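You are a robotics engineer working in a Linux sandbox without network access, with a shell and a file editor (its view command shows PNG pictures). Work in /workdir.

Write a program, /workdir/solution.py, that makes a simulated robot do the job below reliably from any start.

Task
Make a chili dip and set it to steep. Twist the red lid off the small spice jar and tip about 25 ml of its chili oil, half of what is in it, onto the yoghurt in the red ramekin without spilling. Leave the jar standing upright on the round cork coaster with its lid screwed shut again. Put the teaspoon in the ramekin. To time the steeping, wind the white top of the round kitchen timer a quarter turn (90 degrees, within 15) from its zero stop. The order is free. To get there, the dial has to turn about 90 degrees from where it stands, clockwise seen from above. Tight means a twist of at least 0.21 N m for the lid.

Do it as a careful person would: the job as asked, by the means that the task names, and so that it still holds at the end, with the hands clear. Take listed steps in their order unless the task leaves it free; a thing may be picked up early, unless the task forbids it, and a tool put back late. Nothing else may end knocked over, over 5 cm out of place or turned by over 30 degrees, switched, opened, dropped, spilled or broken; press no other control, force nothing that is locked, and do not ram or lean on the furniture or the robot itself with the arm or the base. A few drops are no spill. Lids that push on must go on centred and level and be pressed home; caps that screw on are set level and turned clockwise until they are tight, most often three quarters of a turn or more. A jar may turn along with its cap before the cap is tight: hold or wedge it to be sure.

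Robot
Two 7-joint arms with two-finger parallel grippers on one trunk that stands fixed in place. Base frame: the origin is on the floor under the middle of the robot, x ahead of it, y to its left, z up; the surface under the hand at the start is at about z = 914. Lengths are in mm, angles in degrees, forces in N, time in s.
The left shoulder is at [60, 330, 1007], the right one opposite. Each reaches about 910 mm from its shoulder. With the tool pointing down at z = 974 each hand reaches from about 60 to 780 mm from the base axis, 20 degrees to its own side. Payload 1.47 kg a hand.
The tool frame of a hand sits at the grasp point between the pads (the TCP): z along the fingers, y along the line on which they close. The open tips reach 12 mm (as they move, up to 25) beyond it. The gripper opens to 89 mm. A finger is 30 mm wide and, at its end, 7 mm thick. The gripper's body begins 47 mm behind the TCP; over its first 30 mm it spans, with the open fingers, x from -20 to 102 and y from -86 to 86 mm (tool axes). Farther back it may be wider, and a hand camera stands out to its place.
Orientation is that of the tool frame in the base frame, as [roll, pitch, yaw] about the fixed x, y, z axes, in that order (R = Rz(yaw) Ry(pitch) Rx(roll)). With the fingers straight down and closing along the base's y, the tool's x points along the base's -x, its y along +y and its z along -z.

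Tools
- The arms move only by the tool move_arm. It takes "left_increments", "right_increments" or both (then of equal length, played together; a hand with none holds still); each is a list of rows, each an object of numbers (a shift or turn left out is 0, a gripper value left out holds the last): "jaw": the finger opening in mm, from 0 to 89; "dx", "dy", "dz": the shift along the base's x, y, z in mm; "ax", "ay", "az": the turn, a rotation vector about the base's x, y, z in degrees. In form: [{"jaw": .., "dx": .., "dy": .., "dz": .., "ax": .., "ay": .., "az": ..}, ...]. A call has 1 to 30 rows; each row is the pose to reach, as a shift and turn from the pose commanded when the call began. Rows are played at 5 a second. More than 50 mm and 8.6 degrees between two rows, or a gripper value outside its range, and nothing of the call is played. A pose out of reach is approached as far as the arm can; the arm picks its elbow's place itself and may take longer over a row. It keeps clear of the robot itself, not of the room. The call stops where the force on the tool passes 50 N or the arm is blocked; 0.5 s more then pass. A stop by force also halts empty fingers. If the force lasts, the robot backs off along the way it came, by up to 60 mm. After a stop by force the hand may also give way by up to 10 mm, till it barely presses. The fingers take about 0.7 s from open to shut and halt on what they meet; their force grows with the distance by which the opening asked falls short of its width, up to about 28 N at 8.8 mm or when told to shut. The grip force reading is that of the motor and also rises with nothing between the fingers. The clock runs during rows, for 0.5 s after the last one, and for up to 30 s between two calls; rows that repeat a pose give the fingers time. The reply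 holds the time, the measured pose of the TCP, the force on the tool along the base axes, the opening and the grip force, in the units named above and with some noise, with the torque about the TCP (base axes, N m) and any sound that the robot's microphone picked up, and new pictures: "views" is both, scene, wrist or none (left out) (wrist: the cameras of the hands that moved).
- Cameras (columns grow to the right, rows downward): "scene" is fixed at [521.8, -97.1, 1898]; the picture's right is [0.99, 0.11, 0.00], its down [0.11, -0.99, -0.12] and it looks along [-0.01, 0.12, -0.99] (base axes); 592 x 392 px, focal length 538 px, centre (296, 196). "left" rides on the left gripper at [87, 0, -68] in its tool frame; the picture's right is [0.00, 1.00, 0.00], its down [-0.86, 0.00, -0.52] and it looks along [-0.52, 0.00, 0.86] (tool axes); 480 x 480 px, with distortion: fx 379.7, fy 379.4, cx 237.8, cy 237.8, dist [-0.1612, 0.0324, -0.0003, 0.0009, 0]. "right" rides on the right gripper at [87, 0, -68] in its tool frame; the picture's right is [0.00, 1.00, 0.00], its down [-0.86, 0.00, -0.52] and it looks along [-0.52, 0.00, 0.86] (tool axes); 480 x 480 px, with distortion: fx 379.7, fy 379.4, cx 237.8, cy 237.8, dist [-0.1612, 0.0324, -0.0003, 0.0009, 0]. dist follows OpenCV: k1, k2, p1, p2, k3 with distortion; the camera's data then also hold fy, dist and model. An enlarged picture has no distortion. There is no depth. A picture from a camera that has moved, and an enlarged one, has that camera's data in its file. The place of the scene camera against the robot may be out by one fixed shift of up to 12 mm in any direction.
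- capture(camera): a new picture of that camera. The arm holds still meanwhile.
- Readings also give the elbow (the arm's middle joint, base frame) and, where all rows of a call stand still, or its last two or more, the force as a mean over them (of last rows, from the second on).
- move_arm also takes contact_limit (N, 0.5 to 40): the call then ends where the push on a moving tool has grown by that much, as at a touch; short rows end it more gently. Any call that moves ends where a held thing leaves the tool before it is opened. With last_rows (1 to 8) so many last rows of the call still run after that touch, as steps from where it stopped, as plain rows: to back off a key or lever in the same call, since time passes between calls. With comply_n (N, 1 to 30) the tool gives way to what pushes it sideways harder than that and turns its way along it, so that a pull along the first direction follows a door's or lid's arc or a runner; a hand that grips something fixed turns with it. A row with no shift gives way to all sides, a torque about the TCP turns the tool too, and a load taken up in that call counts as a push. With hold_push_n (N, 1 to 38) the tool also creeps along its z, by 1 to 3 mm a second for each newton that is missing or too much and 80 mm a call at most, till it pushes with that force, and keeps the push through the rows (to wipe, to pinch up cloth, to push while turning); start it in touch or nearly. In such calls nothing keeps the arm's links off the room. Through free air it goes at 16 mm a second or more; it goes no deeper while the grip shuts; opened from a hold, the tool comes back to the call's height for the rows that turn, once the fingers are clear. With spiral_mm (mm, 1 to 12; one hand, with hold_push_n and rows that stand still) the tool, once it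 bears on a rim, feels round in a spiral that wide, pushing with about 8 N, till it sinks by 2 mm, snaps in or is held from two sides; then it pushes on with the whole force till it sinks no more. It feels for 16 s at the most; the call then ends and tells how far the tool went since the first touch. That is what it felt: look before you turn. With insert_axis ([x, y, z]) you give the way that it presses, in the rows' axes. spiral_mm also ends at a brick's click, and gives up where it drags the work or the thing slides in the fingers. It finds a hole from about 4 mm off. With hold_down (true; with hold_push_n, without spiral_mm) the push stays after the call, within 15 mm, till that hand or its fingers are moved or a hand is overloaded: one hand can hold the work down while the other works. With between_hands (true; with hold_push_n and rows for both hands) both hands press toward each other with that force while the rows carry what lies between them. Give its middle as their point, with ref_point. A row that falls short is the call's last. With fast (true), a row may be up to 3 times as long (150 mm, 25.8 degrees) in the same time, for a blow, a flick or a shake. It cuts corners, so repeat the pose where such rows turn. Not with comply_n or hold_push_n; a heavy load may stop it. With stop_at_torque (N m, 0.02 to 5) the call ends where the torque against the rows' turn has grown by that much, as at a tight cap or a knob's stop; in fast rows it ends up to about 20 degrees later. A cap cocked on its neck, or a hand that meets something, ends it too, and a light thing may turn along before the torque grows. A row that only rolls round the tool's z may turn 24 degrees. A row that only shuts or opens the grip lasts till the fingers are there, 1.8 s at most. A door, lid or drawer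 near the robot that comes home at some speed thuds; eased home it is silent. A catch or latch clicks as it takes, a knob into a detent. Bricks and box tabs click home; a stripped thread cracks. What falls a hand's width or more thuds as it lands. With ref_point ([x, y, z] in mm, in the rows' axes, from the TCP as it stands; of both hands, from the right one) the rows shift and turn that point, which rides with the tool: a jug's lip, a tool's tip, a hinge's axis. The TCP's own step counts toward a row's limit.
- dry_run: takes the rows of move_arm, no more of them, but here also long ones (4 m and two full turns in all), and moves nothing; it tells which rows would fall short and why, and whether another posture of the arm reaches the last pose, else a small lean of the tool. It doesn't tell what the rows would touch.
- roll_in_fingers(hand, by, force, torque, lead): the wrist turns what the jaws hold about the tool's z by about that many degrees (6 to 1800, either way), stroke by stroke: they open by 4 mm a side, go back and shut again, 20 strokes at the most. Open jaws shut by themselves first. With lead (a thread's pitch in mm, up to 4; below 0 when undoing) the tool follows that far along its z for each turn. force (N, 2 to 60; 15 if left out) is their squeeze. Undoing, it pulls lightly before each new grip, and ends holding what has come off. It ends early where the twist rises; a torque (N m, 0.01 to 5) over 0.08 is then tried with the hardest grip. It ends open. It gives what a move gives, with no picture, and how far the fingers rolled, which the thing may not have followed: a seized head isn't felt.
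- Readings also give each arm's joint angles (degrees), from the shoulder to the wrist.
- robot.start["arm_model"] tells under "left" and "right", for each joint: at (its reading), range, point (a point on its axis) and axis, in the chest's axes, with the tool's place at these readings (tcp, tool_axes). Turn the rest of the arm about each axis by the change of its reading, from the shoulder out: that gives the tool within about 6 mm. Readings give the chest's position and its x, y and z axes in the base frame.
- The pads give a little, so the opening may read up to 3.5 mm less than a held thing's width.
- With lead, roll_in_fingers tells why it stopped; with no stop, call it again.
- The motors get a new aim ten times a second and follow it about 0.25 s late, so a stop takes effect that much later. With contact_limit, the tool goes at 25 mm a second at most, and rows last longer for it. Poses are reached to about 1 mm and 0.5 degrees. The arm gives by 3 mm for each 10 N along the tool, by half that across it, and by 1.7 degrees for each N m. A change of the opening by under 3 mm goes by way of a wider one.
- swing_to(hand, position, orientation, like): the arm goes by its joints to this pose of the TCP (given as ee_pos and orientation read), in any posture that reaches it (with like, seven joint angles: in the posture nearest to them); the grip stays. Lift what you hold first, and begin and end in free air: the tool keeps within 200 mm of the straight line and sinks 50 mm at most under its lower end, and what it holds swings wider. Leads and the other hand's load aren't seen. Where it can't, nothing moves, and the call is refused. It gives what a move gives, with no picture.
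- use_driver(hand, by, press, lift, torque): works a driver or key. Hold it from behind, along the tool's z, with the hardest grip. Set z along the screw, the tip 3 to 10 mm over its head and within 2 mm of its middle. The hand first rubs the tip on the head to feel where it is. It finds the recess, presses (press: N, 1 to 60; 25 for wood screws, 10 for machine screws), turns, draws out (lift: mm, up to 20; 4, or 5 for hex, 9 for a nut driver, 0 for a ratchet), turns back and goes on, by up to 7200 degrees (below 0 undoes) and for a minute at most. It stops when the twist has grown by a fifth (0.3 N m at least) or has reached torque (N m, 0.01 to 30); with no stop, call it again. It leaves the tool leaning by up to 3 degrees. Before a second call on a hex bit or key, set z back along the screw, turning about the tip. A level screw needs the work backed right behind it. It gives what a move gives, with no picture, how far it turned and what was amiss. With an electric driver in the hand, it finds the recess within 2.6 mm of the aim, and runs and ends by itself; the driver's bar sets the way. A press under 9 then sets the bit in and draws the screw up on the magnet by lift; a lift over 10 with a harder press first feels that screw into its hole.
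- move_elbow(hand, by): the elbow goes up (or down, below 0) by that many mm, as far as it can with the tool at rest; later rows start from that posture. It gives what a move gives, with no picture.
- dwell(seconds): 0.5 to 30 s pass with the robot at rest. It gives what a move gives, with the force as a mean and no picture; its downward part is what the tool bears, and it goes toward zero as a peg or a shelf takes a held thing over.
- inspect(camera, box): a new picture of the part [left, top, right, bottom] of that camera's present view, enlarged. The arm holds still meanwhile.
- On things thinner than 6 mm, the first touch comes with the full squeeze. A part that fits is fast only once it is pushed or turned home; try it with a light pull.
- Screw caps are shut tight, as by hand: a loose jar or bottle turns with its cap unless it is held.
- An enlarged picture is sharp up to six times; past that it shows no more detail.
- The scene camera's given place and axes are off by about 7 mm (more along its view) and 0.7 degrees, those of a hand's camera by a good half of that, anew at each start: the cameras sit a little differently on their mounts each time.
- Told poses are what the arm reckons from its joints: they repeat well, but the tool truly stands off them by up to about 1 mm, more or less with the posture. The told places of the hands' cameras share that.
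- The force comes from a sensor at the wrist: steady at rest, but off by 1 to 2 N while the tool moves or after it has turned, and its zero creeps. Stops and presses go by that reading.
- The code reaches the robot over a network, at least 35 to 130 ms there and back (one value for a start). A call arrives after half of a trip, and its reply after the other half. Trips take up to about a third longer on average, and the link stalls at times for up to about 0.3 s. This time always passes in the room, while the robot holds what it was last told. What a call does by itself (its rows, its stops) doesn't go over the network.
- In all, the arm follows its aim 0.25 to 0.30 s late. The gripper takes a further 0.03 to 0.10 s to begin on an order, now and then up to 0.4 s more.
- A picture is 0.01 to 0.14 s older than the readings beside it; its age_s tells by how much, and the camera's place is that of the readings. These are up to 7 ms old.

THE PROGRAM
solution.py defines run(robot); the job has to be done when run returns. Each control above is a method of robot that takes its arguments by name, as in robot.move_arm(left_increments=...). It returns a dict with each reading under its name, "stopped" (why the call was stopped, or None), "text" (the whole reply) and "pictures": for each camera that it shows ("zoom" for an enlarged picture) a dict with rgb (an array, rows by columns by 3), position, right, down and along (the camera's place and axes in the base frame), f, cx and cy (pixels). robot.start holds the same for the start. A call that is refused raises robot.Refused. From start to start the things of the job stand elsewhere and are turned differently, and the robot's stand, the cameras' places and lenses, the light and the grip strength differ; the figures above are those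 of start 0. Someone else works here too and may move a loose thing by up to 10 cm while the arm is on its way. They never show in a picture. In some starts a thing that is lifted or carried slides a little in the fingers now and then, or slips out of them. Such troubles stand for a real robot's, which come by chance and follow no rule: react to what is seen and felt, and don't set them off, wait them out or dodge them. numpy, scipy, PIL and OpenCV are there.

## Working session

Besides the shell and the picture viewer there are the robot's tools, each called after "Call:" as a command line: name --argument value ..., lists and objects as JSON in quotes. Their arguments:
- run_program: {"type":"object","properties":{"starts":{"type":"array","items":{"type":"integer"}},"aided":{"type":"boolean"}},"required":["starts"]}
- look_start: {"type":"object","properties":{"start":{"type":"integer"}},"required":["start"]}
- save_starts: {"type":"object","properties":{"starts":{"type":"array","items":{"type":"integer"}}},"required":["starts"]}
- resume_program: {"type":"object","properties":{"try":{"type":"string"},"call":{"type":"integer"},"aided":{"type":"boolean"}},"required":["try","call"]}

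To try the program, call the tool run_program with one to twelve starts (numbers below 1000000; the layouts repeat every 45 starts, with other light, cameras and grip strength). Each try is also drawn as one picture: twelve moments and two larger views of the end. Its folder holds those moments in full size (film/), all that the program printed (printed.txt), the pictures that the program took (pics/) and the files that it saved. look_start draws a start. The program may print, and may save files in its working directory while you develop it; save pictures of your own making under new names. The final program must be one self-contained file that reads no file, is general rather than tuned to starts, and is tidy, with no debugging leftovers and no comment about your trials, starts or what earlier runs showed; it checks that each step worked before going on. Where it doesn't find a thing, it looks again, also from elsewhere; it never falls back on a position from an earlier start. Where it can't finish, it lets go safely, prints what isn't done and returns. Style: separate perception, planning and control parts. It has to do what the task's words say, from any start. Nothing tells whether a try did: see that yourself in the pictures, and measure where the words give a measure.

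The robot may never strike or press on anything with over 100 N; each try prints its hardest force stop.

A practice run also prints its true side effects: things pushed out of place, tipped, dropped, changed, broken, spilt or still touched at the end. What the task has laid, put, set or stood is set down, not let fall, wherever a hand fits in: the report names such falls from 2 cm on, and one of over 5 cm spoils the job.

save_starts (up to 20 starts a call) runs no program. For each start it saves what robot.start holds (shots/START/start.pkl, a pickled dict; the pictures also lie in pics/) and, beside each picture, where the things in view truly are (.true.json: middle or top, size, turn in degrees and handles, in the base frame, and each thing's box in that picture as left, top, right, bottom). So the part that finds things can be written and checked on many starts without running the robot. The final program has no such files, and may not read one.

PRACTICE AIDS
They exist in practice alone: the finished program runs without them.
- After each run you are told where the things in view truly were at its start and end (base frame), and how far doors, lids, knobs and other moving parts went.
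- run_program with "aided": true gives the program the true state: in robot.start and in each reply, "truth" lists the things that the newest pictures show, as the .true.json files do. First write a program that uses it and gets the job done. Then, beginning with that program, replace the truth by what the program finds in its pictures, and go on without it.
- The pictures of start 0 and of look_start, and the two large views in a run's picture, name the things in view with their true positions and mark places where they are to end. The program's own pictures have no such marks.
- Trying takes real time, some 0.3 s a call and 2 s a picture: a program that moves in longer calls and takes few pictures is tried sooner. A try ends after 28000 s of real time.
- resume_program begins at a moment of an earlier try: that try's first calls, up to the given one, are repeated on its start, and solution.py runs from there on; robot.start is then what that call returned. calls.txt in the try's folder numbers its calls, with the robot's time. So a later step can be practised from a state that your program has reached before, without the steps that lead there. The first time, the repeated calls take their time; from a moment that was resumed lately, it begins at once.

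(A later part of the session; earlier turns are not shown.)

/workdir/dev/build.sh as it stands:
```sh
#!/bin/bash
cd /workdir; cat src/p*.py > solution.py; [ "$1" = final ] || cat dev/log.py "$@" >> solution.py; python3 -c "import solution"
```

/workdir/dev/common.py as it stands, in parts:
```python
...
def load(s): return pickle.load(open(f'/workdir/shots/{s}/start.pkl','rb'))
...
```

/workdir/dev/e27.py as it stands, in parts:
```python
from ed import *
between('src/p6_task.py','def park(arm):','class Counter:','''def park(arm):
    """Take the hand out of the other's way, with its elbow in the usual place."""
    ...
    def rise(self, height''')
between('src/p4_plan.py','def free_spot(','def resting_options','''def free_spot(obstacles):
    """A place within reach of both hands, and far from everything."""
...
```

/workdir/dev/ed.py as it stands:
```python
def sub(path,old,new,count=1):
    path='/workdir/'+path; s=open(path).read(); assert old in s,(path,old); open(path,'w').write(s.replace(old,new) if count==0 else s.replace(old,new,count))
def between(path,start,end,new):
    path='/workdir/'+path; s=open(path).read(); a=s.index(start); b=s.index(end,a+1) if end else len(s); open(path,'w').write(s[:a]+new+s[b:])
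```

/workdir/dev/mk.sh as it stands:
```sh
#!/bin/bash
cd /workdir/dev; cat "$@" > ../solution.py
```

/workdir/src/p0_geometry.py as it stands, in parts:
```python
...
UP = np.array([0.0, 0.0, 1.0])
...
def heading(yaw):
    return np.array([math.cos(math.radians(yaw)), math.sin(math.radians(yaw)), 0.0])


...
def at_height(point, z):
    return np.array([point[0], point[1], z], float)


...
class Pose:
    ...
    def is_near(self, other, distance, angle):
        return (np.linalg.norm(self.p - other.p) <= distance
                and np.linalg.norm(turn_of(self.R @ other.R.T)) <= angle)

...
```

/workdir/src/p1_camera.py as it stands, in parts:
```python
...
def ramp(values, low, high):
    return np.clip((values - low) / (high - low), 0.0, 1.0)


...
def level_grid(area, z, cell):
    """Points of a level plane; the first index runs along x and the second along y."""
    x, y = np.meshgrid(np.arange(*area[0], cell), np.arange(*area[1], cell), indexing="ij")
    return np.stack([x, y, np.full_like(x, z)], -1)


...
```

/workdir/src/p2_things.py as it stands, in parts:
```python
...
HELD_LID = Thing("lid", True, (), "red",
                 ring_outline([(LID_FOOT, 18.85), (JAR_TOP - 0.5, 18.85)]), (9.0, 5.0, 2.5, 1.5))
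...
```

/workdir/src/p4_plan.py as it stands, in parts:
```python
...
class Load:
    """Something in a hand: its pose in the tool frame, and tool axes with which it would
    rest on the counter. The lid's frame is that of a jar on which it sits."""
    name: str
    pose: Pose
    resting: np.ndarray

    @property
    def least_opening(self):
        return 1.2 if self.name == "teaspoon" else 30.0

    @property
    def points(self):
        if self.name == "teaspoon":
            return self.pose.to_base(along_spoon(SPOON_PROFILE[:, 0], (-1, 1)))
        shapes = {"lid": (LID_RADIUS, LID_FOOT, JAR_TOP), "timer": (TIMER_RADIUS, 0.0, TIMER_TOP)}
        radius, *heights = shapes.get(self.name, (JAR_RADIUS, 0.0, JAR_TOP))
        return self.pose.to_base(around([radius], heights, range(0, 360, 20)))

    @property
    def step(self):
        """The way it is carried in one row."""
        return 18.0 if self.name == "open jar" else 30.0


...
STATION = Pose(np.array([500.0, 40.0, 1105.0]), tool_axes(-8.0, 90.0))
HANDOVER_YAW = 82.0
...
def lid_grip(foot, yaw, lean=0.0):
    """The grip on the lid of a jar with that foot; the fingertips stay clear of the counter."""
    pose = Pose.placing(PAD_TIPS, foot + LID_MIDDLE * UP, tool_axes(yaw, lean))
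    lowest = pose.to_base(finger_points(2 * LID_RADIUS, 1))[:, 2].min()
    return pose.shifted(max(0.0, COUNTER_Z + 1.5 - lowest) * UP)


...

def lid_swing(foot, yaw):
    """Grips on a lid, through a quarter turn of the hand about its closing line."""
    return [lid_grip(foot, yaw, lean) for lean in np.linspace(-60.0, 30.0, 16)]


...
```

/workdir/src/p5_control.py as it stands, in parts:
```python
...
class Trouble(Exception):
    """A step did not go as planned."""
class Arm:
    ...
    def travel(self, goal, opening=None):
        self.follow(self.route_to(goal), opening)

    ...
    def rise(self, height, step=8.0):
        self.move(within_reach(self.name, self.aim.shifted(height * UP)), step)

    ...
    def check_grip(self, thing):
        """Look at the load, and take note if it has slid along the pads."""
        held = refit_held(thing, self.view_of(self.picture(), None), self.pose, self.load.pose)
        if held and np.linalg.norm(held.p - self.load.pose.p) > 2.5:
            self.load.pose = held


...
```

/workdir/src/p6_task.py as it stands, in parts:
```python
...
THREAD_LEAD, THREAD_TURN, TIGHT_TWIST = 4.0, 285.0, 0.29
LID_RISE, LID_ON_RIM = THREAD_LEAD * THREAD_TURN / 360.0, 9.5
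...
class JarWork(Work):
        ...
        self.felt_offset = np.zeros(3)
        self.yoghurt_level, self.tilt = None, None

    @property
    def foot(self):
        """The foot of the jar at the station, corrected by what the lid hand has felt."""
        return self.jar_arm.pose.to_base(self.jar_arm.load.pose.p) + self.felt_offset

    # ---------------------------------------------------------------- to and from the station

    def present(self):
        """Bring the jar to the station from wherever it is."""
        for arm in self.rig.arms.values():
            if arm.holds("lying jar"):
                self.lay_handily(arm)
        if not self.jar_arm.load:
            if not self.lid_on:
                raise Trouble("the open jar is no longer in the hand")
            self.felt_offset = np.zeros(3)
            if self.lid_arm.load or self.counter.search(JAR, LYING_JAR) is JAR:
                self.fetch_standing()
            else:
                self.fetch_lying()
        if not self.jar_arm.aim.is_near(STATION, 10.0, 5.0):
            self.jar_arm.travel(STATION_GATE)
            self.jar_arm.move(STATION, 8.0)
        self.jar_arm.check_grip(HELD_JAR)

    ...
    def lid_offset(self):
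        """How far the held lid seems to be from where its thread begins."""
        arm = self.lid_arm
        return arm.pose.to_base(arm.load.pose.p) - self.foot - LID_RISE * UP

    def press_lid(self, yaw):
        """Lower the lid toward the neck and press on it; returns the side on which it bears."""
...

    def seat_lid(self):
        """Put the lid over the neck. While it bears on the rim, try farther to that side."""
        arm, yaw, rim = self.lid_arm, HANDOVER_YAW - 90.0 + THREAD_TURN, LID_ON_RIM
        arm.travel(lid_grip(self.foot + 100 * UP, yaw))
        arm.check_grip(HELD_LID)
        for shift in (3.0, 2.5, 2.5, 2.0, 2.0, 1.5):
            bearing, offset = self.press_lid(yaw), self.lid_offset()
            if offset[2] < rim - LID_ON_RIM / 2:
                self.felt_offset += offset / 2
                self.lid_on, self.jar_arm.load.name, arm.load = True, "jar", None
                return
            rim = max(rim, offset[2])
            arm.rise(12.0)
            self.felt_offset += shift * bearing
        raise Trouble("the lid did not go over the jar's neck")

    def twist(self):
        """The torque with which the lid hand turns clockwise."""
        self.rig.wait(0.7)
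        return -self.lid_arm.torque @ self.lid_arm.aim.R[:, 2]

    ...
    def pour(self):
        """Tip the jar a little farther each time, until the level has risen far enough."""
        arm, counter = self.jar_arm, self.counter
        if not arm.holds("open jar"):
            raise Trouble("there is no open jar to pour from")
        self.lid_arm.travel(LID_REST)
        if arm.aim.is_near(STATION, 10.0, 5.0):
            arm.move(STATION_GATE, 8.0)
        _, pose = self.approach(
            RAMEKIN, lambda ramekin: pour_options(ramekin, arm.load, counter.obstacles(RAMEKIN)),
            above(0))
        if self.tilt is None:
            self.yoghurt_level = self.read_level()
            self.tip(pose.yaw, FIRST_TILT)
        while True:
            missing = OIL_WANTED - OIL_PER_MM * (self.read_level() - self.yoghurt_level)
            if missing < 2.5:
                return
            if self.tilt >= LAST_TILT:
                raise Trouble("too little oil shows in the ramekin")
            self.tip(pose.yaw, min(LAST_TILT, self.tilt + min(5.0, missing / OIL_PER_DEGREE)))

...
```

```bash
cd /workdir && sed -n 312,326p src/p6_task.py && cat > dev/e31.py <<'EOF'
import sys; sys.path.insert(0,'/workdir/dev')
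from ed import *
sub('src/p6_task.py','''    # ---------------------------------------------------------------- to and from the station
''','''    @property
    def at_station(self):
        """The jar hand sinks a little each time the lid is pressed on, and may stay so."""
        return self.jar_arm.aim.is_near(STATION, 45.0, 6.0)

    # ---------------------------------------------------------------- to and from the station
''')
sub('src/p6_task.py','if not self.jar_arm.aim.is_near(STATION, 10.0, 5.0):','if not self.at_station:')
sub('src/p6_task.py','        if arm.aim.is_near(STATION, 10.0, 5.0):','        if self.at_station:')
between('src/p6_task.py','    def seat_lid(self):','    def twist(self):','''    def seat_lid(self):
        """Put the lid over the neck. While it bears on the rim, try where the neck is likeliest."""
        arm, yaw, rim = self.lid_arm, HANDOVER_YAW - 90.0 + THREAD_TURN, LID_ON_RIM
        arm.travel(lid_grip(self.foot + 100 * UP, yaw))
        arm.check_grip(HELD_LID)
        first_offset, taps = self.felt_offset, []
        for _ in range(10):
            bearing, offset = self.press_lid(yaw), self.lid_offset()
            if offset[2] < rim - LID_ON_RIM / 2:
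                self.felt_offset = self.felt_offset + offset / 2
                self.lid_on, self.jar_arm.load.name, arm.load = True, "jar", None
                return
            rim = max(rim, offset[2])
            arm.rise(12.0)
            taps.append((at_height(self.felt_offset + offset - first_offset, 0.0), bearing))
            self.felt_offset = first_offset + likeliest_neck(taps)
        raise Trouble("the lid did not go over the jar's neck")

''')
sub('src/p4_plan.py','''def lid_swing(foot, yaw):''','''def likeliest_neck(taps):
    """Where to try the lid next, from the places where it met the rim and the sides on which
    it bore there. Places count from where the neck was first thought to be."""
    places = level_grid([(-15.0, 15.1)] * 2, 0.0, 0.5)
    odds = (1.0 + (places ** 2).sum(-1) / 9.0) ** -1.5
    for place, bearing in taps:
        distance = np.linalg.norm(places - place, axis=-1) + 1e-6
        odds *= 0.02 + ramp((places - place) @ bearing / distance, -0.2, 1.0)
        odds *= 0.02 + ramp(distance, 0.5, 2.0)
    return places.reshape(-1, 3)[ndimage.gaussian_filter(odds, 3.0).argmax()]


def lid_swing(foot, yaw):''')
EOF
python3 dev/e31.py; cat src/p1_camera.py
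```

```text
        """Lay the jar down with its lid pointing to the right."""
        self.put_aside(arm, lambda pose: pose.carrying(arm.load.pose).R[1, 2] < -0.7)

    def hand_back(self):
        """The lid hand takes the jar from the station; by the body unless the lid is tight."""
        arm, counter = self.lid_arm, self.counter
        if arm.load:
            park(self.jar_arm)
            self.put_aside(arm)
        best = cheapest(lid_options(counter.place_of(COASTER).p + COASTER_TOP * UP,
                                    counter.obstacles(COASTER)))
        self.present()
        self.reach_for_lid()
        depth, width = (0.0, 2 * LID_RADIUS) if self.tight else (24.0, 2 * JAR_RADIUS - 1.0)
        arm.swing_round(lid_grip(self.foot, HANDOVER_YAW, -best.pose.swing[1]))

# ======================================================================================
# Perception: cameras
# ======================================================================================

COUNTER_Z = 914.0
WORK_AREA = ((180.0, 940.0), (-560.0, 560.0))
THING_AREA = ((230.0, 880.0), (-500.0, 530.0))


def ramp(values, low, high):
    return np.clip((values - low) / (high - low), 0.0, 1.0)


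class View:
    """A picture from a hand's camera. The mount is the camera's measured error: a shift and
    a rotation vector along its own axes. The tint is the counter's colour in that camera.
    Each blocker holds the corners of something in the way: a finger or what it holds."""

    def __init__(self, picture, camera, mount=None, tint=None, blockers=()):
        self.picture, self.camera, self.rgb = picture, camera, picture["rgb"]
        self.tint, self.blockers = tint, blockers
        told = np.column_stack([picture["right"], picture["down"], picture["along"]])
        mount = np.zeros(6) if mount is None else mount
        self.position = np.asarray(picture["position"], float) + told @ mount[:3]
        self.axes = told @ turn(mount[3:])
        self.focal = np.array([picture["f"], picture.get("fy", picture["f"])], float)
        self.centre = np.array([picture["cx"], picture["cy"]], float)
        self.lens = np.asarray(picture.get("dist", np.zeros(5)), float)
        self.size = np.array(self.rgb.shape[1::-1])

    def calibrated(self, mount, tint=None):
        return View(self.picture, self.camera, mount, tint, self.blockers)

    def blocked(self):
        mask = np.zeros(self.rgb.shape[:2], np.uint8)
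        for corners in self.blockers:
            cv2.fillConvexPoly(mask, cv2.convexHull(self.project(corners).astype(np.int32)), 255)
        return cv2.dilate(mask, np.ones((21, 21), np.uint8))

    def colours(self):
        """How much each pixel looks like each material, from 0 to 1."""
        def shades(blur):
            smooth = cv2.GaussianBlur(self.rgb.astype(np.float32), (0, 0), blur)
            red, green, blue = np.moveaxis(np.log((smooth + 8) / (self.tint + 8)), -1, 0)
            return green, red - green, blue - green

        light, warm, cool = shades(0.6)
        maps = {"red": ramp(warm, 0.25, 0.6),
                "white": ramp(light, 0.4, 0.8) * ramp(warm, 0.3, 0.0) * ramp(cool, -0.1, 0.05),
                "steel": np.maximum(ramp(light, 0.25, 0.7), ramp(cool - warm, 0.15, 0.35))}
        maps["jar"] = np.maximum(maps["red"], maps["white"])
        maps["oil"] = np.maximum(ramp(light, 0.35, -0.15), ramp(warm, 0.1, 0.3))
        maps["leaves"] = cv2.blur(ramp(warm, -0.08, -0.2) * ramp(cool, 0.12, 0.02), (25, 25))
        light, warm, cool = shades(1.5)
        maps["cork"] = (ramp(light, 0.25, 0.6) * ramp(cool, 0.08, 0.0)
                        * ramp(warm, 0.35, 0.2) * ramp(warm, -0.15, -0.07))
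        maps["counter"] = (ramp(np.abs(light), 0.6, 0.35) * ramp(np.abs(warm), 0.25, 0.12)
                           * ramp(np.abs(cool), 0.3, 0.18))
        return {name: image.astype(np.float32) for name, image in maps.items()}

    def project(self, points):
        """Pixels of points; those behind or far beside the camera land outside."""
        local = (np.asarray(points, float) - self.position) @ self.axes
        depth = np.maximum(local[..., 2], 1.0)
        x = np.clip(local[..., 0] / depth, -1.3, 1.3)
        y = np.clip(local[..., 1] / depth, -1.3, 1.3)
        k1, k2, p1, p2, k3 = self.lens
        r2 = x * x + y * y
        radial = 1 + r2 * (k1 + r2 * (k2 + r2 * k3))
        pixels = np.stack([x * radial + 2 * p1 * x * y + p2 * (r2 + 2 * x * x),
                           y * radial + 2 * p2 * x * y + p1 * (r2 + 2 * y * y)], -1)
        return np.where(local[..., 2:] > 1.0, pixels * self.focal + self.centre, -1e3)

    def local_rays(self, pixels):
        pixels = np.asarray(pixels, float)
        flat = ((pixels - self.centre) / self.focal).reshape(-1, 1, 2)
        ideal = cv2.undistortPoints(flat, np.eye(3), self.lens).reshape(pixels.shape)
        return np.concatenate([ideal, np.ones(pixels.shape[:-1] + (1,))], -1)

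    def on_level(self, pixels, z):
        """Where the rays through these pixels meet the level plane at height z."""
        rays = self.local_rays(pixels) @ self.axes.T
        return self.position + rays * (z - self.position[2]) / np.minimum(rays[..., 2:], -1e-3)

    def mm_per_pixel(self, point):
        return np.linalg.norm(np.asarray(point) - self.position) / self.focal[0]

    def inside(self, pixels, margin=1.0):
        return np.all((pixels >= margin) & (pixels <= self.size - 1 - margin), axis=-1)

    def clear(self, pixels):
        """Whether pixels are in the picture with nothing of the hand's in the way."""
        return self.inside(pixels) & (sample(self.blocked, pixels) == 0)

    def read(self, colour, points):
        """A colour map's values at these points, and which of the points are in view."""
        pixels = self.project(points)
        return sample(self.colours[colour], pixels), self.clear(pixels)


def sample(image, pixels):
    grid = np.asarray(pixels, np.float32).reshape(-1, pixels.shape[-2], 2)
    values = cv2.remap(image, grid, None, cv2.INTER_LINEAR, borderMode=cv2.BORDER_REPLICATE)
    return values.reshape(pixels.shape[:-1] + image.shape[2:])


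def level_grid(area, z, cell):
    """Points of a level plane; the first index runs along x and the second along y."""
    x, y = np.meshgrid(np.arange(*area[0], cell), np.arange(*area[1], cell), indexing="ij")
    return np.stack([x, y, np.full_like(x, z)], -1)


def counter_tint(views):
    """The usual colour of the counter in these views of one camera."""
    grid = level_grid(THING_AREA, COUNTER_Z, 8.0)
    projected = [(view, view.project(grid)) for view in views]
    return np.median(np.concatenate([sample(view.rgb, pixels)[view.clear(pixels)]
                                     for view, pixels in projected]), 0).astype(np.float32)


def counter_texture(view, grid):
    """The fine pattern of the picture laid onto the counter's plane, and where it is sharp."""
    pixels = view.project(grid)
    grey = np.log(view.rgb.astype(np.float32).mean(2) + 20)
    flat = sample(grey, pixels)
    pattern = cv2.GaussianBlur(flat, (0, 0), 0.8) - cv2.GaussianBlur(flat, (0, 0), 3.0)
    sight = view.position - grid
    steep = sight[..., 2] > 0.5 * np.linalg.norm(sight, axis=-1)
    return pattern, view.clear(pixels) & steep


def parabola_peak(before, at, after):
    return 0.5 * (before - after) / np.minimum(before - 2 * at + after, -1e-9)


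def match_counter(views, cell=1.25, half=14, reach=13, spacing=30):
    """Spots of the counter seen in two views: (view, view, pixels, pixels) for each pair."""
    grid = level_grid(WORK_AREA, COUNTER_Z, cell)
    textures = [counter_texture(view, grid) for view in views]
    wide = half + reach
    kernel = np.ones((2 * wide + 1,) * 2, np.uint8)
    usable = [cv2.erode(seen.astype(np.uint8), kernel, borderValue=0) for _, seen in textures]
    pairs = []
    for a, b in itertools.combinations(range(len(views)), 2):
        first, second = [], []
        for i, j in np.argwhere((usable[a] & usable[b])[::spacing, ::spacing]) * spacing:
            score = cv2.matchTemplate(
                textures[b][0][i - wide:i + wide + 1, j - wide:j + wide + 1],
                textures[a][0][i - half:i + half + 1, j - half:j + half + 1],
                cv2.TM_CCOEFF_NORMED)
            u, v = np.unravel_index(score.argmax(), score.shape)
            if score[u, v] > 0.5 and 0 < u < 2 * reach and 0 < v < 2 * reach:
                shift = np.array([u - reach + parabola_peak(*score[u - 1:u + 2, v]),
                                  v - reach + parabola_peak(*score[u, v - 1:v + 2]), 0.0])
                first.append(grid[i, j])
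                second.append(grid[i, j] + shift * cell)
        if len(first) >= 5:
            pairs.append((a, b, views[a].project(first), views[b].project(second)))
    return pairs


def calibrate_mounts(views):
    """The mount errors of both hand cameras that make their views of the counter agree."""
    pairs = match_counter(views)
    prior = np.tile([4.0, 4.0, 4.0, 0.5, 0.5, 0.5], 2)

    def mounts_of(values):
        return {"left": values[:6], "right": values[6:]}

    def disagreement(values):
        mounts = mounts_of(values)
        placed = [view.calibrated(mounts[view.camera]) for view in views]
        gaps = [(placed[a].on_level(first, COUNTER_Z) - placed[b].on_level(second, COUNTER_Z))
                [:, :2].ravel() for a, b, first, second in pairs]
        return np.concatenate(gaps + [values / prior])

    values = np.zeros(12)
    for scale in (4.0, 0.7):
        values = least_squares(disagreement, values, loss="cauchy", f_scale=scale).x
    return mounts_of(values)
```

```bash
cd /workdir && cat src/p2_things.py src/p3_measure.py
```

```text
# ======================================================================================
# Perception: the things of the job
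# ======================================================================================

JAR_RADIUS, JAR_LIP, JAR_TOP = 21.5, 100.0, 103.0
LID_RADIUS, LID_HEIGHT, LID_FOOT, LID_MIDDLE, NECK_RADIUS = 19.5, 18.0, 85.0, 94.0, 16.5
RAMEKIN_RADIUS, RAMEKIN_INSIDE, RAMEKIN_TOP = 45.0, 37.5, 46.0
TIMER_RADIUS, DIAL_FOOT, TIMER_TOP = 31.0, 34.0, 62.0
COASTER_RADIUS, COASTER_TOP = 50.0, 6.0
JAR_RINGS = ((3, JAR_RADIUS), (72, JAR_RADIUS), (JAR_TOP - 0.5, LID_RADIUS))
JAR_WHEN_LYING = Pose(JAR_RADIUS * UP, turn([0, 90, 0]))
# Along the spoon from its middle toward the bowl: place, half width, height.
SPOON_PROFILE = np.array([(-70, 2, 2), (-66, 5.2, 2), (-45, 5, 3.5), (-20, 3.8, 7.5),
                          (0, 2.7, 11), (18, 2.5, 13), (25, 5, 12), (34, 12, 11),
                          (46, 14.5, 11), (58, 12.5, 11), (66, 8, 11), (70, 2, 11)], float)
NEAR_SIDE, FAR_SIDE = (-45, -15, 15, 45), (100, 140, 180, 220, 260)
FLANKS, ALL_ROUND = (90, 270), (0, 60, 120, 180, 240, 300)


@dataclass(frozen=True, eq=False)
class Patch:
    """Spots on or beside a thing that show a colour, or that do not."""
    colour: str
    shown: bool
    spots: np.ndarray


@dataclass(frozen=True, eq=False)
class Thing:
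    """A thing's looks. Its frame lies on what it rests on; the x of a round thing faces the
    camera. outline(view, pose) gives the line, in that frame, where its colour ends."""
    name: str
    is_round: bool
    patches: tuple
    colour: str
    outline: object
    reaches: tuple = (7.0, 4.0, 2.0)


def around(radii, heights, bearings):
    return np.array([radius * heading(bearing) + height * UP
                     for radius in radii for height in heights for bearing in bearings])


def lattice(*axes):
    return np.array(list(itertools.product(*axes)), float)


def along_spoon(places, widths, beyond=0.0):
    """Spots at these places along the spoon, at shares of its half width and a bit beyond."""
    half, height = (np.interp(places, SPOON_PROFILE[:, 0], SPOON_PROFILE[:, k]) for k in (1, 2))
    return np.concatenate([np.column_stack([places, share * (half + beyond), height])
                           for share in widths])


def resampled(corners, spacing=2.5):
    corners = np.vstack([corners, corners[:1]])
    travelled = np.r_[0, np.cumsum(np.linalg.norm(np.diff(corners, axis=0), axis=1))]
    stops = np.arange(0, travelled[-1] - spacing / 2, spacing)
    return np.stack([np.interp(stops, travelled, values) for values in corners.T], -1)


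def ring_outline(rings, frame=Pose(np.zeros(3), np.eye(3))):
    """The outline of rings (height, radius) round the z of a frame within the thing."""
    points = frame.to_base(np.concatenate(
        [around([radius], [height], range(0, 360, 6)) for height, radius in rings]))

    def outline(view, pose):
        local = (pose.to_base(points) - view.position) @ view.axes
        flat = (1000 * local[:, :2] / np.maximum(local[:, 2:], 1.0)).astype(np.float32)
        return resampled(points[cv2.convexHull(flat, returnPoints=False).ravel()])
    return outline


def spoon_outline(view, pose):
    return resampled(np.vstack([SPOON_PROFILE, SPOON_PROFILE[::-1] * [1, -1, 1]]))


JAR = Thing("jar", True, (
    Patch("red", True, around((5, 14), [JAR_TOP], ALL_ROUND)),
    Patch("red", False, around([26], [JAR_TOP], FAR_SIDE)),
    Patch("jar", True, around([19], (15, 35, 55), (-30, 0, 30))),
    Patch("red", False, around([29], (20, 45, 70, 95), FLANKS))),
    "jar", ring_outline(JAR_RINGS))
LYING_JAR = Thing("jar", False, (
    Patch("red", True, lattice((89, 94, 99), (-12, 0, 12), [JAR_RADIUS + 8])),
    Patch("jar", True, lattice((8, 18, 24, 30, 45, 62), (-15, 0, 15), [JAR_RADIUS + 5])),
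    Patch("red", False, lattice((10, 40, 65, 78, 95), (-31, 31), [JAR_RADIUS])),
    Patch("red", False, lattice((-20, 123), (-10, 10), [JAR_RADIUS])),
    Patch("jar", False, lattice((77, 80), (-19, 0, 19), [JAR_RADIUS + 5]))),
    "jar", ring_outline(JAR_RINGS, JAR_WHEN_LYING))
LID = Thing("lid", True, (
    Patch("red", True, around((5, 14), [LID_HEIGHT], ALL_ROUND)),
    Patch("jar", False, around([27], [LID_HEIGHT], FAR_SIDE)),
    Patch("jar", False, around([27], [0], NEAR_SIDE + FLANKS))),
    "red", ring_outline([(0.5, LID_RADIUS), (LID_HEIGHT - 0.5, LID_RADIUS)]))
RAMEKIN = Thing("ramekin", True, (
    Patch("white", True, around((36, 39), [RAMEKIN_TOP], FAR_SIDE)),
    Patch("red", False, around((12, 36), [RAMEKIN_TOP], ALL_ROUND)),
    Patch("red", True, around([44], (15, 24, 33), NEAR_SIDE)),
    Patch("white", False, around([50], [RAMEKIN_TOP], ALL_ROUND))),
    "white", ring_outline([(RAMEKIN_TOP, 43.5)]))
TIMER = Thing("timer", True, (
    Patch("white", True, around((8, 22), [TIMER_TOP - 2], ALL_ROUND)),
    Patch("white", False, around([37], [TIMER_TOP - 6], FAR_SIDE)),
    Patch("jar", False, around([37], [DIAL_FOOT - 6], NEAR_SIDE + FLANKS)),
    Patch("white", True, around([27], [TIMER_TOP - 12], NEAR_SIDE + FLANKS))),
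    "white", ring_outline([(DIAL_FOOT, TIMER_RADIUS), (53, TIMER_RADIUS), (TIMER_TOP, 24)]))
COASTER = Thing("coaster", True, (
    Patch("cork", True, around((15, 30), [COASTER_TOP], ALL_ROUND)),
    Patch("cork", True, around([43], [COASTER_TOP], NEAR_SIDE + FAR_SIDE)),
    Patch("cork", False, around([58], [COASTER_TOP], NEAR_SIDE + FAR_SIDE))),
    "cork", ring_outline([(COASTER_TOP - 1, COASTER_RADIUS)]))
SPOON = Thing("teaspoon", False, (
    Patch("steel", True, along_spoon((36, 46, 58), (-0.6, 0, 0.6))),
    Patch("steel", True, along_spoon(np.arange(-62, 20, 9), [0])),
    Patch("steel", False, along_spoon(np.arange(-62, 12, 12), [1], 7)),
    Patch("steel", False, along_spoon(np.arange(-62, 12, 12), [-1], 7)),
    Patch("steel", False, np.vstack([along_spoon((30, 46, 62), (-1, 1), 10),
                                     along_spoon((-78, 79), [0])]))),
    "steel", spoon_outline, (3.5, 2.5, 2.0))
# As the camera of the hand that holds them sees them: the jar from below, the lid from above.
HELD_JAR = Thing("jar", True, (), "oil",
                 ring_outline([(0, 15), (0.5, 17.3), (1.8, 19.2), (3.7, 20.5), (6, 21), (72, 21)]),
                 (12.0, 6.0, 3.0, 1.5, 0.8))
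HELD_LID = Thing("lid", True, (), "red",
                 ring_outline([(LID_FOOT, 18.85), (JAR_TOP - 0.5, 18.85)]), (9.0, 5.0, 2.5, 1.5))


def likeness(thing, view, feet, ahead=None):
    """How well the view shows the thing at each foot, and how much of it is in view."""
    if thing.is_round:
        ahead = (view.position - feet) * [1, 1, 0]
        ahead /= np.maximum(np.linalg.norm(ahead, axis=1, keepdims=True), 1e-6)
    frames = np.stack([ahead, np.cross(UP, ahead), np.broadcast_to(UP, ahead.shape)], 1)
    fit, share = np.ones(len(feet)), np.ones(len(feet))
    for patch in thing.patches:
        values, seen = view.read(patch.colour, feet[:, None] + patch.spots @ frames)
        agree = values if patch.shown else 1 - values
        fit *= ((agree * seen).sum(1) + 0.1) / (seen.sum(1) + 0.2)
        share = np.minimum(share, seen.mean(1))
    return fit, share


def joint_likeness(thing, views, feet, ahead):
    """The likeness over all views, of which those that show more of the thing count more."""
    total, weights = np.zeros(len(feet)), np.full(len(feet), 0.25)
    for view in views:
        near = view.inside(view.project(feet + thing.patches[0].spots[0, 2] * UP), -60)
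        if near.any():
            fit, share = likeness(thing, view, feet[near], ahead[near])
            weight = share ** 2 * (0.3 + fit)
            total[near] += fit * weight
            weights[near] += weight
    return total / weights


def find_edges(view, colour, points, reach):
    """Where a colour ends near each point of an outline: the pixel, the outward direction,
    whether the colour does end there, and whether that can be seen."""
    pixels = view.project(points)
    tangents = np.roll(pixels, -1, 0) - np.roll(pixels, 1, 0)
    normals = tangents[:, ::-1] * [1, -1] / (np.linalg.norm(tangents, axis=1)[:, None] + 1e-9)
    normals *= np.sign(((pixels - pixels.mean(0)) * normals).sum())
    span = max(2.5, reach / view.mm_per_pixel(points.mean(0)))
    lines = pixels[:, None] + normals[:, None] * np.linspace(-span, span, 16)[:, None]
    values = sample(view.colours[colour], lines)
    inner, outer = values[:, :3].mean(1), values[:, -3:].mean(1)
    seen = view.clear(lines).all(1)
    filled = np.clip((values - outer[:, None]) / np.maximum(inner - outer, 0.1)[:, None], 0, 1)
    edges = pixels + normals * span * (2 * filled.mean(1) - 1)[:, None]
    return edges, normals, seen & (inner - outer > 0.45), seen


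def fit_outline(thing, views, placed, slack):
    """Adjust the values that place a thing until its outline lies on its colour's edges.
    placed(values) gives its pose, and slack tells how far from zero each value may be.
    Returns the pose and the share of the outline in view that agrees with it."""
    values, agreed = np.zeros(len(slack)), 0.0
    for reach in thing.reaches:
        pose, sightings, in_view = placed(values), [], 0
        for view in views:
            points = thing.outline(view, pose)
            edges, normals, found, seen = find_edges(view, thing.colour, pose.to_base(points),
                                                     reach)
            in_view += seen.sum()
            if found.sum() >= 5:
                scale = view.mm_per_pixel(pose.to_base(points.mean(0)))
                sightings.append((view, points[found], edges[found], normals[found] * scale))
        if not sightings:
            return pose, 0.0

        def gaps(trial):
            moved = placed(trial)
            misses = [((view.project(moved.to_base(points)) - edges) * normals).sum(1)
                      for view, points, edges, normals in sightings]
            return np.concatenate(misses + [trial / slack])

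        result = least_squares(gaps, values, loss="cauchy", f_scale=reach / 3, x_scale=slack,
                               max_nfev=12)
        values = result.x
        agreed = (np.abs(result.fun[:-len(slack)]) < 1.5).sum() / max(in_view, 30)
    return placed(values), agreed


def guesses_for(thing, views, area, floor):
    """Feet and headings at which the thing's first patch would fall on its colour."""
    first, cell = thing.patches[0], 4.0
    middle = first.spots.mean(0) * ([0, 0, 1] if thing.is_round else 1)
    size = 2 * round(np.linalg.norm(first.spots - middle, axis=1).max() / cell) + 1
    grid = level_grid(area, floor, cell)
    filled, counted = np.zeros(grid.shape[:2]), np.full(grid.shape[:2], 0.2)
    for view in views:
        values, seen = view.read(first.colour, grid + middle[2] * UP)
        filled += cv2.blur((values * seen).astype(np.float32), (size, size))
        counted += seen
    filled /= counted
    if thing.is_round:
        feet = grid[filled > 0.15][:30000]
        return feet, np.tile(heading(0), (len(feet), 1))
    apart = filled - cv2.blur(filled, (3 * size,) * 2)
    peaks = (apart >= ndimage.maximum_filter(apart, 5) - 0.06) & (apart > 0.12)
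    places = grid[peaks][np.argsort(-apart[peaks])[:400]]
    ahead = np.tile([heading(yaw) for yaw in range(0, 360, 5)], (len(places), 1))
    return np.repeat(places, 72, 0) - middle[0] * ahead, ahead


def refit(thing, views, place):
    """The thing's pose fitted near a place, and the share of its outline that agrees."""
    def placed(values):
        return Pose(place.p + at_height(values, 0), turn([0, 0, values[2:].sum()]) @ place.R)
    return fit_outline(thing, views, placed, np.full(2 if thing.is_round else 3, 5.0))


def refit_held(thing, view, tool, held):
    """The pose in the tool frame of a thing that may have slid along the pads, or None. The
    slide along the line of sight shows poorly and counts by half."""
    def fit_from(start):
        return fit_outline(thing, [view], lambda values: tool.carrying(start.shifted(values)),
                           np.array([8.0, 1.0, 8.0]))

    pose, agreed = max((fit_from(held.shifted(slide)) for slide in lattice((0, -7, 7), [0], (0, 7))),
                       key=lambda fit: fit[1])
    sight = unit(pose.to_base(thing.outline(view, pose).mean(0)) - view.position) @ tool.R
    slide = (tool.to_local(pose.p) - held.p) * [1, 0, 1]
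    return held.shifted(slide - 0.5 * (slide @ sight) * sight) if agreed > 0.2 else None


def find(thing, views, area=THING_AREA, floor=COUNTER_Z):
    """The pose of the thing where the views show it, or None."""
    feet, ahead = guesses_for(thing, views, area, floor)
    scores = joint_likeness(thing, views, feet, ahead)
    best, best_score = None, 0.13
    for _ in range(3):
        if len(scores) == 0 or scores.max() < 0.15:
            break
        foot, direction = feet[scores.argmax()], ahead[scores.argmax()]
        scores[np.linalg.norm(feet - foot, axis=1) < 25] = 0
        useful = [view for view in views
                  if np.prod(likeness(thing, view, foot[None], direction[None])) > 0.1]
        pose, agreed = refit(thing, useful, Pose(foot, turn([0, 0, yaw_of(direction)])))
        score = agreed * joint_likeness(thing, views, pose.p[None], pose.R.T[:1])[0]
        if score > best_score:
            best, best_score = pose, score
    return best


# ======================================================================================
# Perception: clutter, leaves, oil level and timer scale
# ======================================================================================

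CLUTTER_AREA = ((330.0, 940.0), (-560.0, 560.0))
LEAF_LEVEL, LEAF_TIPS, CROWN_HEIGHT = COUNTER_Z + 130.0, 55.0, 160.0
OIL_PER_MM = math.pi * RAMEKIN_INSIDE ** 2 / 1000


def clutter_columns(views, cell=10.0):
    """What stands on the counter, as columns (x, y, radius, top): all that is left when the
    space through which the views see the bare counter is carved away."""
    grid = level_grid(CLUTTER_AREA, COUNTER_Z, cell)
    tops, filled = np.zeros(grid.shape[:2]), np.zeros(grid.shape[:2])
    for count, height in enumerate(np.arange(12.0, 170.0, 12.0), 1):
        readings = [view.read("counter", grid + height * UP) for view in views]
        bare = sum((values > 0.9) & seen for values, seen in readings)
        witnesses = sum(seen for _, seen in readings)
        solid = (bare <= 0.2 * witnesses) & (witnesses >= 2)
        filled += solid
        tops[solid & (filled >= 0.6 * count)] = height + 6
    tops = ndimage.grey_opening(tops, 2)
    solid = tops > 20
    return np.column_stack([grid[solid][:, :2], np.full(solid.sum(), 1.2 * cell),
                            COUNTER_Z + tops[solid]])


@dataclass
class Crown:
    """The space of a plant's green leaves, as planes (normal, offset) round a middle. Their
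    pale tips reach beyond it."""
    planes: np.ndarray
    middle: np.ndarray

    def depth(self, points):
        """How far the deepest of the points is in among the leaves."""
        outside = (points @ self.planes[:, :3].T + self.planes[:, 3]).max(-1)
        return np.maximum(LEAF_TIPS - outside.min(-1), 0.0)


NO_CROWN = Crown(np.array([[0.0, 0.0, 0.0, LEAF_TIPS]]), np.zeros(3))


def plant_crown(views):
    """The crown over the broadest patch, above the things of the job, that the views agree
    to be green."""
    grid = level_grid(CLUTTER_AREA, LEAF_LEVEL, 10.0)
    readings = [view.read("leaves", grid) for view in views]
    green = sum((values > 0.06) & seen for values, seen in readings)
    labels, count = ndimage.label((green >= 2) & (green >= 0.6 * sum(seen for _, seen in readings)))
    patch = max((grid[labels == label] for label in range(1, count + 1)), key=len, default=[])
    if len(patch) < 170:
        return NO_CROWN
    middle = patch.mean(0)
    top = middle + 0.6 * (patch - middle) + CROWN_HEIGHT * UP
    return Crown(ConvexHull(np.vstack([patch, top])).equations, middle)


def wall_strip(view, foot, radius, bearings, heights):
    """The picture unrolled from an upright cylinder: one row a height, one column a bearing."""
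    rim = radius * np.array([heading(bearing) for bearing in bearings])
    pixels = view.project(foot + rim + np.asarray(heights)[:, None, None] * UP)
    return sample(view.rgb.astype(np.float32), pixels)


def fill_height(view, ramekin):
    """How high the contents stand on the ramekin's far wall: below that they are paler and
    more yellow than the shaded wall."""
    heights = np.arange(33.0, 11.0, -0.1)
    bearings = yaw_of(ramekin.p - view.position) + np.arange(-50, 50, 0.5)
    strip = wall_strip(view, ramekin.p, RAMEKIN_INSIDE, bearings, heights)
    paleness = np.log(np.maximum(strip @ np.float32([1, 1, -1]), 0) + 10)
    steps = ndimage.gaussian_filter(paleness, (3, 2), order=(1, 0))
    first = np.argmax(steps > 0.7 * steps.max(0), axis=0)
    return float(np.median(heights[first]))


def is_hollow(view, lid):
    """Whether a loose lid lies open side up, with its far inner wall darker than its rim."""
    bearings = yaw_of(lid.p - view.position) + np.arange(-50, 51, 5)
    rim, wall = (sample(view.rgb[..., 0], view.project(lid.p + around(radii, [LID_HEIGHT], bearings)))
                 .reshape(len(radii), -1).mean(1) for radii in (range(16, 21), range(11, 17)))
    return rim.max() > 1.25 * wall.min()


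def handle_over_rim(view, ramekin):
    """Whether the spoon's handle stands out over the ramekin's rim."""
    radii = np.arange(56.0, 84.0, 3.0)
    lines = np.array([[[radius, aside, RAMEKIN_TOP + 0.5 * (radius - 40)] for radius in radii]
                      for aside in (0.0, -11.0, 11.0)])
    spots = np.array([lines @ turn([0, 0, bearing]).T for bearing in range(0, 360, 2)])
    values, seen = view.read("steel", ramekin.p + spots)
    middle, left, right = values.mean(2).T
    return bool(((middle - np.maximum(left, right)) * seen.all((1, 2))).max() > 0.35)


def index_mark(view, timer):
    """The bearing of the red mark on the timer's base, or None if this view doesn't show it."""
    bearings = yaw_of(view.position - timer.p) + np.arange(-55, 55, 0.5)
    strip = wall_strip(view, timer.p, TIMER_RADIUS, bearings, np.arange(24.0, 32.0, 0.5))
    tones = np.log((strip.mean(0) + 8) / (view.tint + 8))
    redness = ndimage.gaussian_filter1d(tones[:, 0] - tones[:, 1], 1.5)
    redness -= ndimage.median_filter(redness, 41, mode="nearest")
    return float(bearings[redness.argmax()]) if redness.max() > 0.3 else None


def dial_reading(view, timer, mark, expected):
    """How far the dial stands from its zero. Its numerals lie every 60 degrees, so this is
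    the reading nearest to the expected one."""
    bearings = yaw_of(view.position - timer.p) + np.arange(-50, 50, 0.5)
    strip = wall_strip(view, timer.p, TIMER_RADIUS, bearings, np.arange(41.5, 52.0, 0.25))
    light = np.log(strip.mean(2) + 8)
    ink = np.maximum(ndimage.grey_closing(light, (1, 21)) - light - 0.1, 0).mean(0)
    phase = np.angle(ink @ np.exp(6j * np.radians(bearings - mark)), deg=True) / 6
    return expected + (-phase - expected + 30) % 60 - 30
```

```bash
cd /workdir && dev/build.sh && python3 - <<'EOF'
import numpy as np, solution as s
t=[(np.array([0.,0,0]),s.heading(30))]
print(s.likeliest_neck(t))
t.append((s.likeliest_neck(t),s.heading(50)))
print(s.likeliest_neck(t))
t.append((s.likeliest_neck(t),s.heading(50)))
print(s.likeliest_neck(t))
EOF
rm -f log.txt
```

```text
[2. 1. 0.]
[3. 3. 0.]
[5.  4.5 0. ]
```

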